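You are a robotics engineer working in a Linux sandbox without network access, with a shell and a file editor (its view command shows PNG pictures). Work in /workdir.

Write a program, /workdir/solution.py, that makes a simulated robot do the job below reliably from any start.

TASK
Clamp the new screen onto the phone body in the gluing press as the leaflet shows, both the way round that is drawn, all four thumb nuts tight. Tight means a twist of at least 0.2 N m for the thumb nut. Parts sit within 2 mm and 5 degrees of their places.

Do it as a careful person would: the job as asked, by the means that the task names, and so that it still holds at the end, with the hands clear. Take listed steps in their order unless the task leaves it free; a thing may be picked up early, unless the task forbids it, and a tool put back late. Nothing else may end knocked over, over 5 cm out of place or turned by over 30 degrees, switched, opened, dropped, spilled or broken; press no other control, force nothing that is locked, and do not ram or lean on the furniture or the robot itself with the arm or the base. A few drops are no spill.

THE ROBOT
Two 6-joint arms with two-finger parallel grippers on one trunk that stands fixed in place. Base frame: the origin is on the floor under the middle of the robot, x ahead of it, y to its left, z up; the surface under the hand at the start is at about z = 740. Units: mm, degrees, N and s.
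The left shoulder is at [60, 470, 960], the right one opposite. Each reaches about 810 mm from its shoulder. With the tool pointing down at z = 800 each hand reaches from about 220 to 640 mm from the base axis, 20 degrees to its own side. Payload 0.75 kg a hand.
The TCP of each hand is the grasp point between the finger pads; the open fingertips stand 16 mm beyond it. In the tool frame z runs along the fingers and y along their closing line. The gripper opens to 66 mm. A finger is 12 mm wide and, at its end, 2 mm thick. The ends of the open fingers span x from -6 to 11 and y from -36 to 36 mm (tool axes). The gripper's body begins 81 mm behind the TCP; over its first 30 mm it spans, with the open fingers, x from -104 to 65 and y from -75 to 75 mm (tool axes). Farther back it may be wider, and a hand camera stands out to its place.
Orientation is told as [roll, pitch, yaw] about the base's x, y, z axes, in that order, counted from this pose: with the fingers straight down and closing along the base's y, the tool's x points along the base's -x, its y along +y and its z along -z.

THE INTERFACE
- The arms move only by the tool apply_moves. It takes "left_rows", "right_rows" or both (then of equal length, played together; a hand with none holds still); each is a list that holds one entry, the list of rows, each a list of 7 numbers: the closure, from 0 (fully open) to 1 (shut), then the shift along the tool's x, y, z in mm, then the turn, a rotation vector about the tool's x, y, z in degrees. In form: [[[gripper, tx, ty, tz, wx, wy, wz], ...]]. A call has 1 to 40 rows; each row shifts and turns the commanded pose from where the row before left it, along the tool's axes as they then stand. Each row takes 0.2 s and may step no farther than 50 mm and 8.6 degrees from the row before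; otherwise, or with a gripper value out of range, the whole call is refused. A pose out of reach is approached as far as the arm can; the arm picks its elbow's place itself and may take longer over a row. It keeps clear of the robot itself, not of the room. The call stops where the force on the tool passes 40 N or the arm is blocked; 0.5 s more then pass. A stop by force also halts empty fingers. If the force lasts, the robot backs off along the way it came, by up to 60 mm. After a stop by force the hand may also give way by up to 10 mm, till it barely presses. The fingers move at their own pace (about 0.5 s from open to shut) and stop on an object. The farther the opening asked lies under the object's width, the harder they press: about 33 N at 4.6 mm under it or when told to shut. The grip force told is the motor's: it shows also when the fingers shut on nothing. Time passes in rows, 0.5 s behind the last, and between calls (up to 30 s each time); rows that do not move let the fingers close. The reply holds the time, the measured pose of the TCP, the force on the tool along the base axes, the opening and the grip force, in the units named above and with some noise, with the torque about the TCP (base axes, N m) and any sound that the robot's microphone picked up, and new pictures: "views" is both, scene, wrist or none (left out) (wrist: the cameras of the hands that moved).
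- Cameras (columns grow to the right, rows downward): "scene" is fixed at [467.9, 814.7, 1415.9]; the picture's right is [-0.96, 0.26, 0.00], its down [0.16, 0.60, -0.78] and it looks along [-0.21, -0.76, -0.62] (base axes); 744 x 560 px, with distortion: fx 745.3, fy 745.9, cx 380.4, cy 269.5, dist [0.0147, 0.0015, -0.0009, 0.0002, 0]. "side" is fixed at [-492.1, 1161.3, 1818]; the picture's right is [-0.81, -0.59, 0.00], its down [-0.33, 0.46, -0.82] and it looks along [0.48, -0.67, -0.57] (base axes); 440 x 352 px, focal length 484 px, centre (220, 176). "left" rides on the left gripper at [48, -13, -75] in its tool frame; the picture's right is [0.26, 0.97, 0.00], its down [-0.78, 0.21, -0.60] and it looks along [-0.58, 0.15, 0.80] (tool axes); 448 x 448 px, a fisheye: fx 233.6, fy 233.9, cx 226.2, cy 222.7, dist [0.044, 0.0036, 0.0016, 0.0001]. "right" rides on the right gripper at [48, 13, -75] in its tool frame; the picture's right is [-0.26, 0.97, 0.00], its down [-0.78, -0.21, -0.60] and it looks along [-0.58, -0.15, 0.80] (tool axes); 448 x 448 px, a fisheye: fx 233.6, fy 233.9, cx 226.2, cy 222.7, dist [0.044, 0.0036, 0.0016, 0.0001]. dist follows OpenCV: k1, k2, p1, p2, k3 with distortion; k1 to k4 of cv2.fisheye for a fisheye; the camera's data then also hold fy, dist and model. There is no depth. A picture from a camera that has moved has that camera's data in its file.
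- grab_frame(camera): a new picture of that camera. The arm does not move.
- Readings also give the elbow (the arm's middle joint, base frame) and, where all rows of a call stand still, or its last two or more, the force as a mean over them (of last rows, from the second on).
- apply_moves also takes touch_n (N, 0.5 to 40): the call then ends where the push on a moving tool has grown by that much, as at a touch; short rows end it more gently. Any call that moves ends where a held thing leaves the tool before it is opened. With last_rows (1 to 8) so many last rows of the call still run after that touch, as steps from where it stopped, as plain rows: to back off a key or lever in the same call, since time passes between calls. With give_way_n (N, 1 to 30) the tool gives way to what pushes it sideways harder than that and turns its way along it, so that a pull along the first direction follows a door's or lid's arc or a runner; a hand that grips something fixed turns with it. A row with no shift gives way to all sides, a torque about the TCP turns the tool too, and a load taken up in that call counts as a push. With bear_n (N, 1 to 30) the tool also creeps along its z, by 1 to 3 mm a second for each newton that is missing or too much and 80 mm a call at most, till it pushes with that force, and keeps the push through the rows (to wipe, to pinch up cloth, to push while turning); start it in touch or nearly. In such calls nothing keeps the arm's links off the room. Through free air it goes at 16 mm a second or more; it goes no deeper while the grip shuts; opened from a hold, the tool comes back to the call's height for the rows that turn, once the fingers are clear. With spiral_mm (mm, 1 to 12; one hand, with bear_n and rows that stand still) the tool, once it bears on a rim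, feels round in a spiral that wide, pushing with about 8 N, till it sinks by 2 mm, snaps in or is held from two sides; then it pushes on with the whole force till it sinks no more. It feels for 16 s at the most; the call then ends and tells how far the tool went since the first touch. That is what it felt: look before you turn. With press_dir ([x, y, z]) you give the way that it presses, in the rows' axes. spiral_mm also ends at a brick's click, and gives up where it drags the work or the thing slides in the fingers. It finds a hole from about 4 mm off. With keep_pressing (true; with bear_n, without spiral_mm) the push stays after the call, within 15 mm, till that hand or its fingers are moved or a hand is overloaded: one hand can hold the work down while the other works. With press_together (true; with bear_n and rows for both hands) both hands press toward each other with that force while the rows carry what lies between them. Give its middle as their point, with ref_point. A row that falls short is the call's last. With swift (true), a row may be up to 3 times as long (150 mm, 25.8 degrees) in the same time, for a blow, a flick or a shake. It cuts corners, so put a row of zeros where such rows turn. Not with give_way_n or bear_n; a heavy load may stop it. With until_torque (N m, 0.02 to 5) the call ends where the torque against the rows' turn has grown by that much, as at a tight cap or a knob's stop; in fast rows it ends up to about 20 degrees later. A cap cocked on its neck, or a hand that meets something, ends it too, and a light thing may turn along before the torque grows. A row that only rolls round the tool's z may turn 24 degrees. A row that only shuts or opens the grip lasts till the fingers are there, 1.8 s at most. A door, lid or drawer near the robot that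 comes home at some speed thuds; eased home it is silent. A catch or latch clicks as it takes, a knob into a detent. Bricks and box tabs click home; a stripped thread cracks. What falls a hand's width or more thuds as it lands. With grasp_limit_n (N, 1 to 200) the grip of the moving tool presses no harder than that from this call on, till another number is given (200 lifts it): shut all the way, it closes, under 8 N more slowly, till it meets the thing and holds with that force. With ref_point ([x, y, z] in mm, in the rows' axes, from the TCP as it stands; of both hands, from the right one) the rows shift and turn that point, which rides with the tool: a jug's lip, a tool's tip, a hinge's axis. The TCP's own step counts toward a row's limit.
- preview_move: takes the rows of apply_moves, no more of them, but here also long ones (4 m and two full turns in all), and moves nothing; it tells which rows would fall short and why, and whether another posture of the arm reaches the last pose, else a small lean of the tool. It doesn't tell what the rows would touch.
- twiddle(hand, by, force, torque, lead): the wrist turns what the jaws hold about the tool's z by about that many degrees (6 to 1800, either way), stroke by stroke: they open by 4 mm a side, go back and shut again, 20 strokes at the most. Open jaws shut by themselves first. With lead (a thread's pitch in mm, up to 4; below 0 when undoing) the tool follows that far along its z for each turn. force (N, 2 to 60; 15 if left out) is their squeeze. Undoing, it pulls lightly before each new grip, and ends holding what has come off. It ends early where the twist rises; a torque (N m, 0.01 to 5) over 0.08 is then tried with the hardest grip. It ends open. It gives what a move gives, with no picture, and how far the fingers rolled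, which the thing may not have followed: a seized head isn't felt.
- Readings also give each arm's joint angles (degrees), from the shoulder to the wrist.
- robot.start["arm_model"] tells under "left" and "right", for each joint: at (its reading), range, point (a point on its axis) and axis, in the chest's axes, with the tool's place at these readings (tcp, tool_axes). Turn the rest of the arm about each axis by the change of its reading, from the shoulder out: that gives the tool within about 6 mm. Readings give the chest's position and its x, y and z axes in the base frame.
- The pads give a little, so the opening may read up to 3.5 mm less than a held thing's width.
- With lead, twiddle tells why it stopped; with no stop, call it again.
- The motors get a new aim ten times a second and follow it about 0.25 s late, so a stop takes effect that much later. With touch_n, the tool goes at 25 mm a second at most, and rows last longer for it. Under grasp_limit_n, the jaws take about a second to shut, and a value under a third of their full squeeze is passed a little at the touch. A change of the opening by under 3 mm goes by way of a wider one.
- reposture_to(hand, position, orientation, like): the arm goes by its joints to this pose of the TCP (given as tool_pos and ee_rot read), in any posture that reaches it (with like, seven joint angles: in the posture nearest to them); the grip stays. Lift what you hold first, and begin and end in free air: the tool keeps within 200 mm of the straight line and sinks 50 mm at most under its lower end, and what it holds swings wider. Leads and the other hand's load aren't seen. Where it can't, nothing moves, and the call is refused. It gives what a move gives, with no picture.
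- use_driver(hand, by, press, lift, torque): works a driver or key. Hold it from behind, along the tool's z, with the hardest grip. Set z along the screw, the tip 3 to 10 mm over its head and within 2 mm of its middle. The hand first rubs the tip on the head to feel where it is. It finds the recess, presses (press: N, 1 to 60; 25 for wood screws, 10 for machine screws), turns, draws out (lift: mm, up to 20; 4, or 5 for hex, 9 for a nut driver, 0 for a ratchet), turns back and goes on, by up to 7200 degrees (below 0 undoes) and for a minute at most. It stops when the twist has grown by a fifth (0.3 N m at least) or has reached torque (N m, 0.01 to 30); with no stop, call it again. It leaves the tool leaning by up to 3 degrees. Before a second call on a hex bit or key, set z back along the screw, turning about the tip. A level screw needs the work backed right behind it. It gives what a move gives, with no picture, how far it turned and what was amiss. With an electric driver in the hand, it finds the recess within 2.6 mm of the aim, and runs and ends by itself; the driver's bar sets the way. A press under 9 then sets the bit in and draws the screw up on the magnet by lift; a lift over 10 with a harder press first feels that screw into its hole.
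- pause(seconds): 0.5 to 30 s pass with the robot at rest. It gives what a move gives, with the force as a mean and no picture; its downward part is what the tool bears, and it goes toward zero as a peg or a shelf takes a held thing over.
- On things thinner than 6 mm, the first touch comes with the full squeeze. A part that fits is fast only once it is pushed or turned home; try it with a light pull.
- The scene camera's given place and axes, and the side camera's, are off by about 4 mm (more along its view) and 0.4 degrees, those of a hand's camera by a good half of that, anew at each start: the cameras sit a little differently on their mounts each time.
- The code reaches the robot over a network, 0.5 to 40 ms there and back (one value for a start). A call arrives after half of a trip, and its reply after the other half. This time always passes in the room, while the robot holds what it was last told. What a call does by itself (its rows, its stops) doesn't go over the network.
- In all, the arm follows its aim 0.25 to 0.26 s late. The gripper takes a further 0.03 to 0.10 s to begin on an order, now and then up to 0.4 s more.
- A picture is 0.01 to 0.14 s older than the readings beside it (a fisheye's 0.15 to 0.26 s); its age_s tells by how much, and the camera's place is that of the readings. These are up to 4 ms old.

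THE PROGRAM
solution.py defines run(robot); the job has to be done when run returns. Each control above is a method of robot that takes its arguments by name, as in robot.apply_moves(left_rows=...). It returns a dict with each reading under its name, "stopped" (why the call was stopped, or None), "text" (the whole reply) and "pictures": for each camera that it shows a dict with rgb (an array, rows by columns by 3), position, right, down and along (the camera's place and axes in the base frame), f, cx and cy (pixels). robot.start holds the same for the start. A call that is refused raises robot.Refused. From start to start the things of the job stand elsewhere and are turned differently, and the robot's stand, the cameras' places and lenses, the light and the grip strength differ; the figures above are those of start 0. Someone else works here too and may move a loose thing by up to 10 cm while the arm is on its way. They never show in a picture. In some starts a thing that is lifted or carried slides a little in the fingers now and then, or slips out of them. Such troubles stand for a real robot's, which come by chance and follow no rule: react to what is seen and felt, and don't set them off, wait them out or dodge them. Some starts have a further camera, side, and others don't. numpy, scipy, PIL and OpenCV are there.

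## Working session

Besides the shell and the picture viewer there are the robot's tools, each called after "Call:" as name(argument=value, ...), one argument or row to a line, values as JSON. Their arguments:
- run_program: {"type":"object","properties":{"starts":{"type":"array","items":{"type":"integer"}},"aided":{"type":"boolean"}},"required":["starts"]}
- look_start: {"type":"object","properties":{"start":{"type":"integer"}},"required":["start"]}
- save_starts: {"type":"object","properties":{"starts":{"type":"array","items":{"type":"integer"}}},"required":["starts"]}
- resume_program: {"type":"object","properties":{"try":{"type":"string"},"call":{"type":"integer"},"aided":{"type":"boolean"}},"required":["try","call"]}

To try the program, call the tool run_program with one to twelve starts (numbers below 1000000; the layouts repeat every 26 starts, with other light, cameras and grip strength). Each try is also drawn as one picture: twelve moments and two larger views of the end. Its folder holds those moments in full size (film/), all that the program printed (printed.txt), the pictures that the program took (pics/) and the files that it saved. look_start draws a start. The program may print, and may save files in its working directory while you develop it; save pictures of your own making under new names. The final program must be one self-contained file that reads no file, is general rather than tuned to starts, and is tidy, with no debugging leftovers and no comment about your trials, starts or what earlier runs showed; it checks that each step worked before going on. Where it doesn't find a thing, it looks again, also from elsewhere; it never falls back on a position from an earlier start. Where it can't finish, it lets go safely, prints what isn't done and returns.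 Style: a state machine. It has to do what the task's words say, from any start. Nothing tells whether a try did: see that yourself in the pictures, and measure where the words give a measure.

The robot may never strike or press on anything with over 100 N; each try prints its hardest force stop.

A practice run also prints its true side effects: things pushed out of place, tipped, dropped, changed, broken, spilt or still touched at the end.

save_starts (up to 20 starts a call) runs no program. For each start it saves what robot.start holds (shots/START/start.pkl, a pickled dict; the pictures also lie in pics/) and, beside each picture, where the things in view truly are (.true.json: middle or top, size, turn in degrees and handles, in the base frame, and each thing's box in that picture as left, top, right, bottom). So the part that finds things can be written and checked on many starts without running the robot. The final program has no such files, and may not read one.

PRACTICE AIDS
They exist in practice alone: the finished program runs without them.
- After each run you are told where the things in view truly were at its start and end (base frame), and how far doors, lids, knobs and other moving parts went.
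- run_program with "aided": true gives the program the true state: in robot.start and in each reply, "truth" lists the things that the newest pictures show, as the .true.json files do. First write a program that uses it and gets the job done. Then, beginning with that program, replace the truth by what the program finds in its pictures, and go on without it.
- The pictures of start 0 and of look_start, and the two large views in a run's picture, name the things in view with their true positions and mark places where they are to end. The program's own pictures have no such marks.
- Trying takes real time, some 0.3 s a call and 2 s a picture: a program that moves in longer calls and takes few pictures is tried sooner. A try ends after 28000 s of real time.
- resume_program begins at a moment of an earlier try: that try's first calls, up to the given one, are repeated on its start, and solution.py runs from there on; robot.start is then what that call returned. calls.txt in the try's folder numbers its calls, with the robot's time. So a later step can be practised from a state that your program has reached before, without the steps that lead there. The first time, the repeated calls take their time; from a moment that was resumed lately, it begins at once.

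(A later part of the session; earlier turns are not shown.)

Call:
run_program(
  starts=[6,10,11,14,15,17,18,19,22,23,25,24],
  aided=true,
)

```text
start 6: the program ran to its end; ended at 1575 s after 990 calls; force stops 0; side effects: none; picture: runs/019_start6/film.png
truly, at the start (base frame, mm): press base middle [464.0, -36.0, 767.0], turned -87.0 degrees; corner block middle [440.0, -316.0, 753.0], turned -49.0 degrees; nylon washer middle [284.0, -256.0, 755.0], turned -93.0 degrees; corner block middle [588.0, -327.0, 748.0], turned -67.0 degrees; nylon washer middle [350.0, -259.0, 755.0], turned -93.0 degrees; corner block middle [421.0, -223.0, 753.0], turned -82.0 degrees; nylon washer middle [416.0, -262.0, 755.0], turned -93.0 degrees; corner block middle [343.0, -186.0, 753.0], turned 161.0 degrees; nylon washer middle [482.0, -265.0, 755.0], turned -93.0 degrees; silicone pad middle [315.0, 215.0, 755.0], turned 3.0 degrees; silicone pad middle [468.0, 223.0, 755.0], turned 3.0 degrees; phone body middle [473.0, 133.0, 757.0], turned -177.0 degrees; new screen middle [319.0, 125.0, 754.0], turned -177.0 degrees; pressure plate middle [287.0, -38.0, 756.0], turned -92.0 degrees; thumb nut middle [371.0, -316.0, 752.0], turned -33.0 degrees; thumb nut middle [497.0, -327.0, 752.0], turned -154.0 degrees
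truly, at the end (base frame, mm): press base middle [458.0, -37.0, 767.0], turned -86.0 degrees; corner block middle [483.0, 27.0, 762.0], turned 4.0 degrees; nylon washer middle [486.0, 57.0, 785.0], turned -65.0 degrees; corner block middle [491.0, -97.0, 762.0], turned -87.0 degrees; nylon washer middle [430.0, -130.0, 785.0], turned -65.0 degrees; corner block middle [426.0, 23.0, 762.0], turned 93.0 degrees; nylon washer middle [497.0, -126.0, 785.0], turned -66.0 degrees; corner block middle [434.0, -101.0, 762.0], turned -176.0 degrees; nylon washer middle [418.0, 53.0, 785.0], turned -12.0 degrees; silicone pad middle [459.0, -36.0, 772.0], turned -86.0 degrees; silicone pad middle [458.0, -37.0, 756.0], turned -86.0 degrees; phone body middle [458.0, -37.0, 763.0], turned -87.0 degrees; new screen middle [457.0, -37.0, 768.0], turned -86.0 degrees; pressure plate middle [458.0, -36.0, 791.0], turned -87.0 degrees; thumb nut middle [430.0, -131.0, 794.0], turned 145.0 degrees; thumb nut middle [498.0, -127.0, 794.0], turned 57.0 degrees
cpu 182 s

start 10: the program ran to its end; ended at 636 s after 211 calls; force stops 0; side effects: none; picture: runs/019_start10/film.png
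truly, at the start (base frame, mm): press base middle [505.0, 15.0, 767.0], turned -90.0 degrees; corner block middle [406.0, -299.0, 748.0], turned 174.0 degrees; nylon washer middle [331.0, -212.0, 755.0], turned -90.0 degrees; corner block middle [298.0, -302.0, 748.0], turned -115.0 degrees; nylon washer middle [397.0, -212.0, 755.0], turned -90.0 degrees; corner block middle [661.0, -240.0, 748.0], turned 141.0 degrees; nylon washer middle [463.0, -212.0, 755.0], turned -90.0 degrees; corner block middle [502.0, -122.0, 753.0], turned 99.0 degrees; nylon washer middle [529.0, -212.0, 755.0], turned -90.0 degrees; silicone pad middle [354.0, 283.0, 755.0], turned -4.0 degrees; silicone pad middle [507.0, 273.0, 755.0], turned -4.0 degrees; phone body middle [501.0, 183.0, 757.0], turned 176.0 degrees; new screen middle [348.0, 194.0, 754.0], turned 176.0 degrees; pressure plate middle [336.0, 10.0, 756.0], turned -95.0 degrees; thumb nut middle [356.0, -289.0, 747.0], turned -93.0 degrees; thumb nut middle [721.0, -242.0, 747.0], turned -172.0 degrees
truly, at the end (base frame, mm): press base middle [505.0, 15.0, 767.0], turned -90.0 degrees; corner block middle [476.0, -47.0, 762.0], turned -180.0 degrees; nylon washer middle [331.0, -212.0, 755.0], turned -90.0 degrees; corner block middle [533.0, -47.0, 762.0], turned -90.0 degrees; nylon washer middle [397.0, -212.0, 755.0], turned -90.0 degrees; corner block middle [532.0, 78.0, 762.0], turned 0.0 degrees; nylon washer middle [463.0, -212.0, 755.0], turned -90.0 degrees; corner block middle [476.0, 77.0, 762.0], turned 90.0 degrees; nylon washer middle [529.0, -212.0, 755.0], turned -90.0 degrees; silicone pad middle [504.0, 15.0, 756.0], turned 90.0 degrees; silicone pad middle [507.0, 273.0, 755.0], turned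 -4.0 degrees; phone body middle [501.0, 183.0, 757.0], turned 176.0 degrees; new screen middle [348.0, 194.0, 754.0], turned 176.0 degrees; pressure plate middle [336.0, 10.0, 756.0], turned -95.0 degrees; thumb nut middle [356.0, -289.0, 747.0], turned -93.0 degrees; thumb nut middle [721.0, -242.0, 747.0], turned -172.0 degrees
Not done: 1 x phone body
Not done: 1 x screen
Not done: 1 x silicone pad
Not done: 1 x pressure plate
Not done: 4 x washer
Not done: 4 x thumb nut
cpu 192 s

start 11: the program ran to its end; ended at 724 s after 381 calls; force stops 0; side effects: none; picture: runs/019_start11/film.png
truly, at the start (base frame, mm): press base middle [470.0, 58.0, 767.0], turned -87.0 degrees; corner block middle [400.0, -122.0, 753.0], turned 101.0 degrees; nylon washer middle [281.0, -162.0, 755.0], turned -90.0 degrees; corner block middle [346.0, -101.0, 753.0], turned 0.0 degrees; nylon washer middle [347.0, -162.0, 755.0], turned -90.0 degrees; corner block middle [502.0, -257.0, 748.0], turned -68.0 degrees; nylon washer middle [413.0, -162.0, 755.0], turned -90.0 degrees; corner block middle [472.0, -113.0, 753.0], turned -170.0 degrees; nylon washer middle [479.0, -162.0, 755.0], turned -90.0 degrees; silicone pad middle [303.0, 336.0, 755.0], turned 0.0 degrees; silicone pad middle [457.0, 336.0, 755.0], turned 0.0 degrees; phone body middle [457.0, 246.0, 757.0], turned -180.0 degrees; new screen middle [303.0, 246.0, 754.0], turned -180.0 degrees; pressure plate middle [299.0, 56.0, 756.0], turned -90.0 degrees; thumb nut middle [293.0, -232.0, 750.0], turned -57.0 degrees; thumb nut middle [397.0, -255.0, 747.0], turned 82.0 degrees
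truly, at the end (base frame, mm): press base middle [470.0, 58.0, 767.0], turned -87.0 degrees; corner block middle [438.0, 119.0, 762.0], turned 93.0 degrees; nylon washer middle [441.0, -36.0, 785.0], turned -121.0 degrees; corner block middle [494.0, 122.0, 762.0], turned 3.0 degrees; nylon washer middle [499.0, 152.0, 785.0], turned -50.0 degrees; corner block middle [502.0, -2.0, 762.0], turned -87.0 degrees; nylon washer middle [461.0, -40.0, 785.0], turned -153.0 degrees; corner block middle [445.0, -6.0, 762.0], turned -177.0 degrees; nylon washer middle [509.0, -32.0, 785.0], turned -70.0 degrees; silicone pad middle [470.0, 59.0, 772.0], turned -87.0 degrees; silicone pad middle [469.0, 59.0, 756.0], turned -87.0 degrees; phone body middle [470.0, 58.0, 763.0], turned -87.0 degrees; new screen middle [469.0, 59.0, 768.0], turned -86.0 degrees; pressure plate middle [471.0, 59.0, 791.0], turned -87.0 degrees; thumb nut middle [294.0, -232.0, 750.0], turned -57.0 degrees; thumb nut middle [397.0, -255.0, 747.0], turned 82.0 degrees
296 483s TROUBLE the right arm was stopped: stopped in row 2 (right hand): the held thing left the tool; the commanded pose is now the measured one
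Not done: 1 x washer
Not done: 4 x thumb nut
cpu 229 s

start 14: the program ran to its end; ended at 876 s after 498 calls; force stops 0; side effects: none; picture: runs/019_start14/film.png
truly, at the start (base frame, mm): press base middle [566.0, 7.0, 767.0], turned -88.0 degrees; corner block middle [403.0, -133.0, 753.0], turned -55.0 degrees; nylon washer middle [381.0, -212.0, 755.0], turned -90.0 degrees; corner block middle [685.0, -308.0, 748.0], turned 19.0 degrees; nylon washer middle [447.0, -212.0, 755.0], turned -90.0 degrees; corner block middle [507.0, -259.0, 753.0], turned -141.0 degrees; nylon washer middle [513.0, -212.0, 755.0], turned -90.0 degrees; corner block middle [581.0, -148.0, 753.0], turned -180.0 degrees; nylon washer middle [579.0, -212.0, 755.0], turned -90.0 degrees; silicone pad middle [395.0, 277.0, 755.0], turned 1.0 degrees; silicone pad middle [549.0, 279.0, 755.0], turned 1.0 degrees; phone body middle [550.0, 189.0, 757.0], turned -179.0 degrees; new screen middle [396.0, 187.0, 754.0], turned -179.0 degrees; pressure plate middle [424.0, 32.0, 756.0], turned -91.0 degrees; thumb nut middle [454.0, -138.0, 752.0], turned 163.0 degrees; thumb nut middle [415.0, -290.0, 747.0], turned 139.0 degrees
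truly, at the end (base frame, mm): press base middle [566.0, 7.0, 767.0], turned -88.0 degrees; corner block middle [592.0, 71.0, 762.0], turned 2.0 degrees; nylon washer middle [597.0, 100.0, 785.0], turned -6.0 degrees; corner block middle [535.0, 69.0, 762.0], turned 92.0 degrees; nylon washer middle [529.0, 98.0, 785.0], turned -20.0 degrees; corner block middle [597.0, -54.0, 762.0], turned -88.0 degrees; nylon washer middle [536.0, -86.0, 785.0], turned -47.0 degrees; corner block middle [540.0, -56.0, 762.0], turned -178.0 degrees; nylon washer middle [604.0, -83.0, 785.0], turned -73.0 degrees; silicone pad middle [567.0, 8.0, 772.0], turned 92.0 degrees; silicone pad middle [566.0, 7.0, 756.0], turned -88.0 degrees; phone body middle [567.0, 6.0, 763.0], turned -88.0 degrees; new screen middle [567.0, 7.0, 768.0], turned -88.0 degrees; pressure plate middle [566.0, 8.0, 791.0], turned -88.0 degrees; thumb nut middle [454.0, -138.0, 752.0], turned 163.0 degrees; thumb nut middle [415.0, -290.0, 747.0], turned 139.0 degrees
189 358s TROUBLE the left arm was stopped: stopped in row 25 (left hand): the held thing left the tool; the commanded pose is now the measured one
Not done: 1 x washer
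Not done: 4 x thumb nut
cpu 225 s

start 15: the program ran to its end; ended at 859 s after 432 calls; force stops 0; side effects: none; picture: runs/019_start15/film.png
truly, at the start (base frame, mm): press base middle [500.0, -23.0, 767.0], turned -88.0 degrees; corner block middle [372.0, -195.0, 753.0], turned -18.0 degrees; nylon washer middle [331.0, -262.0, 755.0], turned -90.0 degrees; corner block middle [384.0, -301.0, 753.0], turned -97.0 degrees; nylon washer middle [397.0, -262.0, 755.0], turned -90.0 degrees; corner block middle [449.0, -213.0, 753.0], turned 56.0 degrees; nylon washer middle [463.0, -262.0, 755.0], turned -90.0 degrees; corner block middle [542.0, -177.0, 753.0], turned -102.0 degrees; nylon washer middle [529.0, -262.0, 755.0], turned -90.0 degrees; silicone pad middle [366.0, 234.0, 755.0], turned -1.0 degrees; silicone pad middle [520.0, 233.0, 755.0], turned -1.0 degrees; phone body middle [519.0, 143.0, 757.0], turned 179.0 degrees; new screen middle [365.0, 144.0, 754.0], turned 179.0 degrees; pressure plate middle [342.0, -38.0, 756.0], turned -92.0 degrees; thumb nut middle [646.0, -326.0, 747.0], turned -1.0 degrees; thumb nut middle [305.0, -203.0, 752.0], turned 169.0 degrees
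truly, at the end (base frame, mm): press base middle [500.0, -23.0, 767.0], turned -88.0 degrees; corner block middle [469.0, 38.0, 763.0], turned 92.0 degrees; nylon washer middle [331.0, -262.0, 755.0], turned -90.0 degrees; corner block middle [530.0, 42.0, 770.0], turned -19.0 degrees; nylon washer middle [397.0, -262.0, 755.0], turned -90.0 degrees; corner block middle [473.0, -87.0, 762.0], turned -178.0 degrees; nylon washer middle [463.0, -262.0, 755.0], turned -90.0 degrees; corner block middle [530.0, -85.0, 762.0], turned -88.0 degrees; nylon washer middle [529.0, -262.0, 755.0], turned -90.0 degrees; silicone pad middle [500.0, -23.0, 772.0], turned 92.0 degrees; silicone pad middle [499.0, -24.0, 756.0], turned -88.0 degrees; phone body middle [499.0, -24.0, 763.0], turned -88.0 degrees; new screen middle [500.0, -22.0, 768.0], turned -87.0 degrees; pressure plate middle [501.0, -23.0, 793.0], turned 92.0 degrees; thumb nut middle [646.0, -326.0, 747.0], turned -1.0 degrees; thumb nut middle [305.0, -203.0, 752.0], turned 169.0 degrees
250 418s TROUBLE the fingers missed the silicone pad
291 474s TROUBLE the left arm was stopped: out of reach
347 562s TROUBLE the silicone pad is not where it was
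Not done: 1 x pressure plate
Not done: 4 x washer
Not done: 4 x thumb nut
cpu 286 s

start 17: the program ran to its end; ended at 1812 s after 1212 calls; force stops 0; side effects: none; picture: runs/019_start17/film.png
truly, at the start (base frame, mm): press base middle [507.0, 75.0, 767.0], turned -87.0 degrees; corner block middle [384.0, -255.0, 748.0], turned 169.0 degrees; nylon washer middle [321.0, -159.0, 755.0], turned -88.0 degrees; corner block middle [335.0, -88.0, 753.0], turned 68.0 degrees; nylon washer middle [387.0, -157.0, 755.0], turned -88.0 degrees; corner block middle [422.0, -83.0, 753.0], turned 152.0 degrees; nylon washer middle [453.0, -155.0, 755.0], turned -88.0 degrees; corner block middle [480.0, -94.0, 753.0], turned -155.0 degrees; nylon washer middle [518.0, -152.0, 755.0], turned -88.0 degrees; silicone pad middle [347.0, 326.0, 755.0], turned 1.0 degrees; silicone pad middle [501.0, 328.0, 755.0], turned 1.0 degrees; phone body middle [502.0, 238.0, 757.0], turned -179.0 degrees; new screen middle [348.0, 236.0, 754.0], turned -179.0 degrees; pressure plate middle [354.0, 70.0, 756.0], turned -104.0 degrees; thumb nut middle [406.0, -196.0, 752.0], turned 113.0 degrees; thumb nut middle [489.0, -256.0, 747.0], turned 64.0 degrees
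truly, at the end (base frame, mm): press base middle [500.0, 74.0, 767.0], turned -87.0 degrees; corner block middle [531.0, 13.0, 762.0], turned -88.0 degrees; nylon washer middle [538.0, -16.0, 785.0], turned -143.0 degrees; corner block middle [525.0, 137.0, 762.0], turned 3.0 degrees; nylon washer middle [530.0, 167.0, 785.0], turned 22.0 degrees; corner block middle [469.0, 135.0, 762.0], turned 93.0 degrees; nylon washer middle [469.0, -20.0, 785.0], turned -68.0 degrees; corner block middle [474.0, 10.0, 762.0], turned -177.0 degrees; nylon washer middle [462.0, 164.0, 785.0], turned -22.0 degrees; silicone pad middle [501.0, 74.0, 772.0], turned -88.0 degrees; silicone pad middle [500.0, 75.0, 756.0], turned -87.0 degrees; phone body middle [499.0, 74.0, 763.0], turned -87.0 degrees; new screen middle [499.0, 74.0, 768.0], turned -87.0 degrees; pressure plate middle [500.0, 73.0, 791.0], turned -88.0 degrees; thumb nut middle [470.0, -20.0, 794.0], turned -174.0 degrees; thumb nut middle [462.0, 164.0, 794.0], turned -86.0 degrees
cpu 173 s

start 18: the program ran to its end; ended at 1592 s after 1054 calls; force stops 0; side effects: none; picture: runs/019_start18/film.png
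truly, at the start (base frame, mm): press base middle [488.0, 20.0, 767.0], turned -88.0 degrees; corner block middle [312.0, -169.0, 753.0], turned 58.0 degrees; nylon washer middle [331.0, -212.0, 755.0], turned -90.0 degrees; corner block middle [396.0, -152.0, 753.0], turned 0.0 degrees; nylon washer middle [397.0, -212.0, 755.0], turned -90.0 degrees; corner block middle [453.0, -132.0, 753.0], turned -136.0 degrees; nylon washer middle [463.0, -212.0, 755.0], turned -90.0 degrees; corner block middle [530.0, -149.0, 753.0], turned 180.0 degrees; nylon washer middle [529.0, -212.0, 755.0], turned -90.0 degrees; silicone pad middle [342.0, 275.0, 755.0], turned 3.0 degrees; silicone pad middle [496.0, 283.0, 755.0], turned 3.0 degrees; phone body middle [501.0, 193.0, 757.0], turned -177.0 degrees; new screen middle [347.0, 185.0, 754.0], turned -177.0 degrees; pressure plate middle [344.0, 22.0, 756.0], turned -99.0 degrees; thumb nut middle [379.0, -257.0, 752.0], turned 90.0 degrees; thumb nut middle [469.0, -265.0, 752.0], turned 70.0 degrees
truly, at the end (base frame, mm): press base middle [480.0, 19.0, 767.0], turned -86.0 degrees; corner block middle [504.0, 83.0, 762.0], turned 4.0 degrees; nylon washer middle [452.0, -75.0, 785.0], turned -108.0 degrees; corner block middle [448.0, 79.0, 762.0], turned 94.0 degrees; nylon washer middle [440.0, 109.0, 785.0], turned -107.0 degrees; corner block middle [513.0, -41.0, 762.0], turned -86.0 degrees; nylon washer middle [508.0, 113.0, 785.0], turned -17.0 degrees; corner block middle [456.0, -45.0, 762.0], turned -176.0 degrees; nylon washer middle [521.0, -71.0, 785.0], turned -66.0 degrees; silicone pad middle [480.0, 20.0, 772.0], turned 94.0 degrees; silicone pad middle [481.0, 19.0, 756.0], turned -86.0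 degrees; phone body middle [480.0, 20.0, 763.0], turned -86.0 degrees; new screen middle [481.0, 19.0, 768.0], turned -86.0 degrees; pressure plate middle [481.0, 18.0, 791.0], turned -86.0 degrees; thumb nut middle [452.0, -75.0, 794.0], turned -75.0 degrees; thumb nut middle [440.0, 109.0, 794.0], turned -76.0 degrees
cpu 161 s

start 19: the program ran to its end; ended at 1532 s after 707 calls; force stops 0; side effects: none; picture: runs/019_start19/film.png
truly, at the start (base frame, mm): press base middle [458.0, 71.0, 767.0], turned -86.0 degrees; corner block middle [262.0, -108.0, 753.0], turned -40.0 degrees; nylon washer middle [281.0, -162.0, 755.0], turned -90.0 degrees; corner block middle [274.0, -256.0, 748.0], turned 85.0 degrees; nylon washer middle [347.0, -162.0, 755.0], turned -90.0 degrees; corner block middle [539.0, -211.0, 748.0], turned 178.0 degrees; nylon washer middle [413.0, -162.0, 755.0], turned -90.0 degrees; corner block middle [376.0, -211.0, 753.0], turned -7.0 degrees; nylon washer middle [479.0, -162.0, 755.0], turned -90.0 degrees; silicone pad middle [308.0, 332.0, 755.0], turned 1.0 degrees; silicone pad middle [462.0, 334.0, 755.0], turned 1.0 degrees; phone body middle [463.0, 244.0, 757.0], turned -179.0 degrees; new screen middle [309.0, 242.0, 754.0], turned -179.0 degrees; pressure plate middle [311.0, 67.0, 756.0], turned -95.0 degrees; thumb nut middle [400.0, -111.0, 752.0], turned 145.0 degrees; thumb nut middle [272.0, -209.0, 752.0], turned -97.0 degrees
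truly, at the end (base frame, mm): press base middle [454.0, 72.0, 767.0], turned -84.0 degrees; corner block middle [476.0, 136.0, 762.0], turned 6.0 degrees; nylon washer middle [479.0, 166.0, 785.0], turned -71.0 degrees; corner block middle [420.0, 131.0, 762.0], turned 96.0 degrees; nylon washer middle [496.0, -17.0, 785.0], turned -113.0 degrees; corner block middle [432.0, 7.0, 762.0], turned -174.0 degrees; nylon washer middle [429.0, -24.0, 785.0], turned -60.0 degrees; corner block middle [489.0, 12.0, 762.0], turned -84.0 degrees; nylon washer middle [411.0, 159.0, 785.0], turned 74.0 degrees; silicone pad middle [455.0, 71.0, 772.0], turned -85.0 degrees; silicone pad middle [455.0, 71.0, 756.0], turned 96.0 degrees; phone body middle [455.0, 71.0, 763.0], turned -84.0 degrees; new screen middle [453.0, 72.0, 768.0], turned -84.0 degrees; pressure plate middle [455.0, 71.0, 791.0], turned -84.0 degrees; thumb nut middle [411.0, 160.0, 794.0], turned -18.0 degrees; thumb nut middle [479.0, 166.0, 794.0], turned -139.0 degrees
52 234s TROUBLE the corner block is not where it was
112 365s TROUBLE the corner block is out of reach
167 517s TROUBLE the silicone pad is not where it was
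Not done: 4 x thumb nut
cpu 405 s

start 22: the program ran to its end; ended at 525 s after 156 calls; force stops 0; side effects: none; picture: runs/019_start22/film.png
truly, at the start (base frame, mm): press base middle [453.0, 64.0, 767.0], turned -76.0 degrees; corner block middle [280.0, -258.0, 748.0], turned -74.0 degrees; nylon washer middle [281.0, -162.0, 755.0], turned -90.0 degrees; corner block middle [638.0, -206.0, 748.0], turned -16.0 degrees; nylon washer middle [347.0, -162.0, 755.0], turned -90.0 degrees; corner block middle [441.0, -96.0, 753.0], turned 64.0 degrees; nylon washer middle [413.0, -162.0, 755.0], turned -90.0 degrees; corner block middle [565.0, -205.0, 748.0], turned 125.0 degrees; nylon washer middle [479.0, -162.0, 755.0], turned -90.0 degrees; silicone pad middle [284.0, 324.0, 755.0], turned 3.0 degrees; silicone pad middle [438.0, 332.0, 755.0], turned 3.0 degrees; phone body middle [443.0, 242.0, 757.0], turned -177.0 degrees; new screen middle [289.0, 234.0, 754.0], turned -177.0 degrees; pressure plate middle [296.0, 51.0, 756.0], turned -88.0 degrees; thumb nut middle [262.0, -109.0, 752.0], turned 39.0 degrees; thumb nut middle [454.0, -248.0, 747.0], turned 20.0 degrees
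truly, at the end (base frame, mm): press base middle [453.0, 64.0, 767.0], turned -76.0 degrees; corner block middle [441.0, -3.0, 762.0], turned -166.0 degrees; nylon washer middle [281.0, -162.0, 755.0], turned -90.0 degrees; corner block middle [638.0, -206.0, 748.0], turned -16.0 degrees; nylon washer middle [347.0, -162.0, 755.0], turned -90.0 degrees; corner block middle [465.0, 131.0, 762.0], turned 14.0 degrees; nylon washer middle [413.0, -162.0, 755.0], turned -90.0 degrees; corner block middle [410.0, 118.0, 762.0], turned 104.0 degrees; nylon washer middle [479.0, -162.0, 755.0], turned -90.0 degrees; silicone pad middle [284.0, 324.0, 755.0], turned 3.0 degrees; silicone pad middle [438.0, 332.0, 755.0], turned 3.0 degrees; phone body middle [443.0, 242.0, 757.0], turned -177.0 degrees; new screen middle [289.0, 234.0, 754.0], turned -177.0 degrees; pressure plate middle [296.0, 51.0, 756.0], turned -88.0 degrees; thumb nut middle [262.0, -109.0, 752.0], turned 39.0 degrees; thumb nut middle [454.0, -248.0, 747.0], turned 20.0 degrees
Not done: 1 x corner block
Not done: 1 x silicone pad
Not done: 1 x phone body
Not done: 1 x screen
Not done: 1 x silicone pad
Not done: 1 x pressure plate
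Not done: 4 x washer
Not done: 4 x thumb nut
cpu 287 s

start 23: the program ran to its end; ended at 1546 s after 1018 calls; force stops 0; side effects: none; picture: runs/019_start23/film.png
truly, at the start (base frame, mm): press base middle [493.0, 121.0, 767.0], turned -98.0 degrees; corner block middle [304.0, -60.0, 753.0], turned -7.0 degrees; nylon washer middle [331.0, -112.0, 755.0], turned -90.0 degrees; corner block middle [375.0, -57.0, 753.0], turned -95.0 degrees; nylon washer middle [397.0, -112.0, 755.0], turned -90.0 degrees; corner block middle [564.0, -63.0, 753.0], turned 140.0 degrees; nylon washer middle [463.0, -112.0, 755.0], turned -90.0 degrees; corner block middle [360.0, -206.0, 748.0], turned -125.0 degrees; nylon washer middle [529.0, -112.0, 755.0], turned -90.0 degrees; silicone pad middle [358.0, 375.0, 755.0], turned 0.0 degrees; silicone pad middle [512.0, 375.0, 755.0], turned 0.0 degrees; phone body middle [512.0, 285.0, 757.0], turned -180.0 degrees; new screen middle [358.0, 285.0, 754.0], turned -180.0 degrees; pressure plate middle [339.0, 113.0, 756.0], turned -89.0 degrees; thumb nut middle [454.0, -205.0, 747.0], turned -8.0 degrees; thumb nut middle [587.0, -123.0, 747.0], turned -82.0 degrees
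truly, at the end (base frame, mm): press base middle [487.0, 121.0, 767.0], turned -97.0 degrees; corner block middle [523.0, 180.0, 762.0], turned -7.0 degrees; nylon washer middle [531.0, 209.0, 785.0], turned -49.0 degrees; corner block middle [508.0, 56.0, 762.0], turned -97.0 degrees; nylon washer middle [443.0, 34.0, 785.0], turned -114.0 degrees; corner block middle [452.0, 62.0, 762.0], turned 173.0 degrees; nylon washer middle [463.0, 216.0, 785.0], turned -23.0 degrees; corner block middle [466.0, 186.0, 762.0], turned 83.0 degrees; nylon washer middle [510.0, 26.0, 785.0], turned -70.0 degrees; silicone pad middle [487.0, 122.0, 772.0], turned -97.0 degrees; silicone pad middle [488.0, 122.0, 756.0], turned -96.0 degrees; phone body middle [488.0, 120.0, 763.0], turned -97.0 degrees; new screen middle [488.0, 122.0, 768.0], turned -97.0 degrees; pressure plate middle [487.0, 121.0, 791.0], turned -96.0 degrees; thumb nut middle [532.0, 209.0, 794.0], turned -119.0 degrees; thumb nut middle [443.0, 34.0, 794.0], turned -47.0 degrees
cpu 151 s

start 25: the program ran to its end; ended at 1546 s after 938 calls; force stops 0; side effects: none; picture: runs/019_start25/film.png
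truly, at the start (base frame, mm): press base middle [478.0, 25.0, 767.0], turned -87.0 degrees; corner block middle [324.0, -299.0, 748.0], turned -109.0 degrees; nylon washer middle [324.0, -209.0, 755.0], turned -87.0 degrees; corner block middle [370.0, -137.0, 753.0], turned -25.0 degrees; nylon washer middle [390.0, -206.0, 755.0], turned -87.0 degrees; corner block middle [454.0, -142.0, 753.0], turned 93.0 degrees; nylon washer middle [455.0, -202.0, 755.0], turned -87.0 degrees; corner block middle [552.0, -137.0, 753.0], turned 116.0 degrees; nylon washer middle [521.0, -199.0, 755.0], turned -87.0 degrees; silicone pad middle [358.0, 275.0, 755.0], turned 0.0 degrees; silicone pad middle [512.0, 275.0, 755.0], turned 0.0 degrees; phone body middle [512.0, 185.0, 757.0], turned -180.0 degrees; new screen middle [358.0, 185.0, 754.0], turned -180.0 degrees; pressure plate middle [339.0, 25.0, 756.0], turned -83.0 degrees; thumb nut middle [514.0, -273.0, 747.0], turned 34.0 degrees; thumb nut middle [390.0, -307.0, 747.0], turned 92.0 degrees
truly, at the end (base frame, mm): press base middle [469.0, 25.0, 767.0], turned -89.0 degrees; corner block middle [496.0, 88.0, 762.0], turned 2.0 degrees; nylon washer middle [500.0, 118.0, 785.0], turned -23.0 degrees; corner block middle [499.0, -36.0, 762.0], turned -89.0 degrees; nylon washer middle [433.0, 116.0, 785.0], turned -23.0 degrees; corner block middle [442.0, -38.0, 762.0], turned -179.0 degrees; corner block middle [439.0, 87.0, 762.0], turned 92.0 degrees; nylon washer middle [437.0, -67.0, 785.0], turned -63.0 degrees; silicone pad middle [469.0, 26.0, 772.0], turned 92.0 degrees; silicone pad middle [470.0, 25.0, 756.0], turned -89.0 degrees; phone body middle [470.0, 24.0, 763.0], turned -89.0 degrees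; new screen middle [468.0, 26.0, 768.0], turned -89.0 degrees; pressure plate middle [469.0, 25.0, 791.0], turned -89.0 degrees; thumb nut middle [505.0, -66.0, 794.0], turned 142.0 degrees; thumb nut middle [437.0, -67.0, 794.0], turned -87.0 degrees; thumb nut middle [501.0, 118.0, 794.0], turned -164.0 degrees
cpu 159 s

start 24: the program ran to its end; ended at 1643 s after 1058 calls; force stops 0; side effects: none; picture: runs/019_start24/film.png
truly, at the start (base frame, mm): press base middle [431.0, 118.0, 767.0], turned -90.0 degrees; corner block middle [269.0, -52.0, 753.0], turned 66.0 degrees; nylon washer middle [285.0, -119.0, 755.0], turned -90.0 degrees; corner block middle [272.0, -167.0, 753.0], turned 89.0 degrees; nylon washer middle [351.0, -119.0, 755.0], turned -90.0 degrees; corner block middle [346.0, -72.0, 753.0], turned 85.0 degrees; nylon washer middle [417.0, -120.0, 755.0], turned -90.0 degrees; corner block middle [459.0, -80.0, 753.0], turned -168.0 degrees; nylon washer middle [483.0, -120.0, 755.0], turned -90.0 degrees; silicone pad middle [305.0, 369.0, 755.0], turned 4.0 degrees; silicone pad middle [458.0, 379.0, 755.0], turned 4.0 degrees; phone body middle [465.0, 290.0, 757.0], turned -176.0 degrees; new screen middle [311.0, 279.0, 754.0], turned -176.0 degrees; pressure plate middle [270.0, 92.0, 756.0], turned -88.0 degrees; thumb nut middle [333.0, -188.0, 750.0], turned 153.0 degrees; thumb nut middle [659.0, -161.0, 747.0], turned 78.0 degrees
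truly, at the end (base frame, mm): press base middle [424.0, 117.0, 767.0], turned -90.0 degrees; corner block middle [453.0, 179.0, 762.0], turned 0.0 degrees; nylon washer middle [391.0, 209.0, 785.0], turned -69.0 degrees; corner block middle [452.0, 55.0, 762.0], turned -91.0 degrees; nylon washer middle [458.0, 25.0, 785.0], turned 17.0 degrees; corner block middle [396.0, 179.0, 762.0], turned 90.0 degrees; nylon washer middle [390.0, 25.0, 785.0], turned -100.0 degrees; corner block middle [396.0, 55.0, 762.0], turned -180.0 degrees; nylon washer middle [458.0, 209.0, 785.0], turned 61.0 degrees; silicone pad middle [425.0, 117.0, 772.0], turned -91.0 degrees; silicone pad middle [424.0, 118.0, 756.0], turned -90.0 degrees; phone body middle [424.0, 118.0, 763.0], turned -90.0 degrees; new screen middle [424.0, 118.0, 768.0], turned -90.0 degrees; pressure plate middle [425.0, 118.0, 791.0], turned -90.0 degrees; thumb nut middle [390.0, 25.0, 794.0], turned 48.0 degrees; thumb nut middle [459.0, 209.0, 794.0], turned 53.0 degrees
cpu 196 s
```

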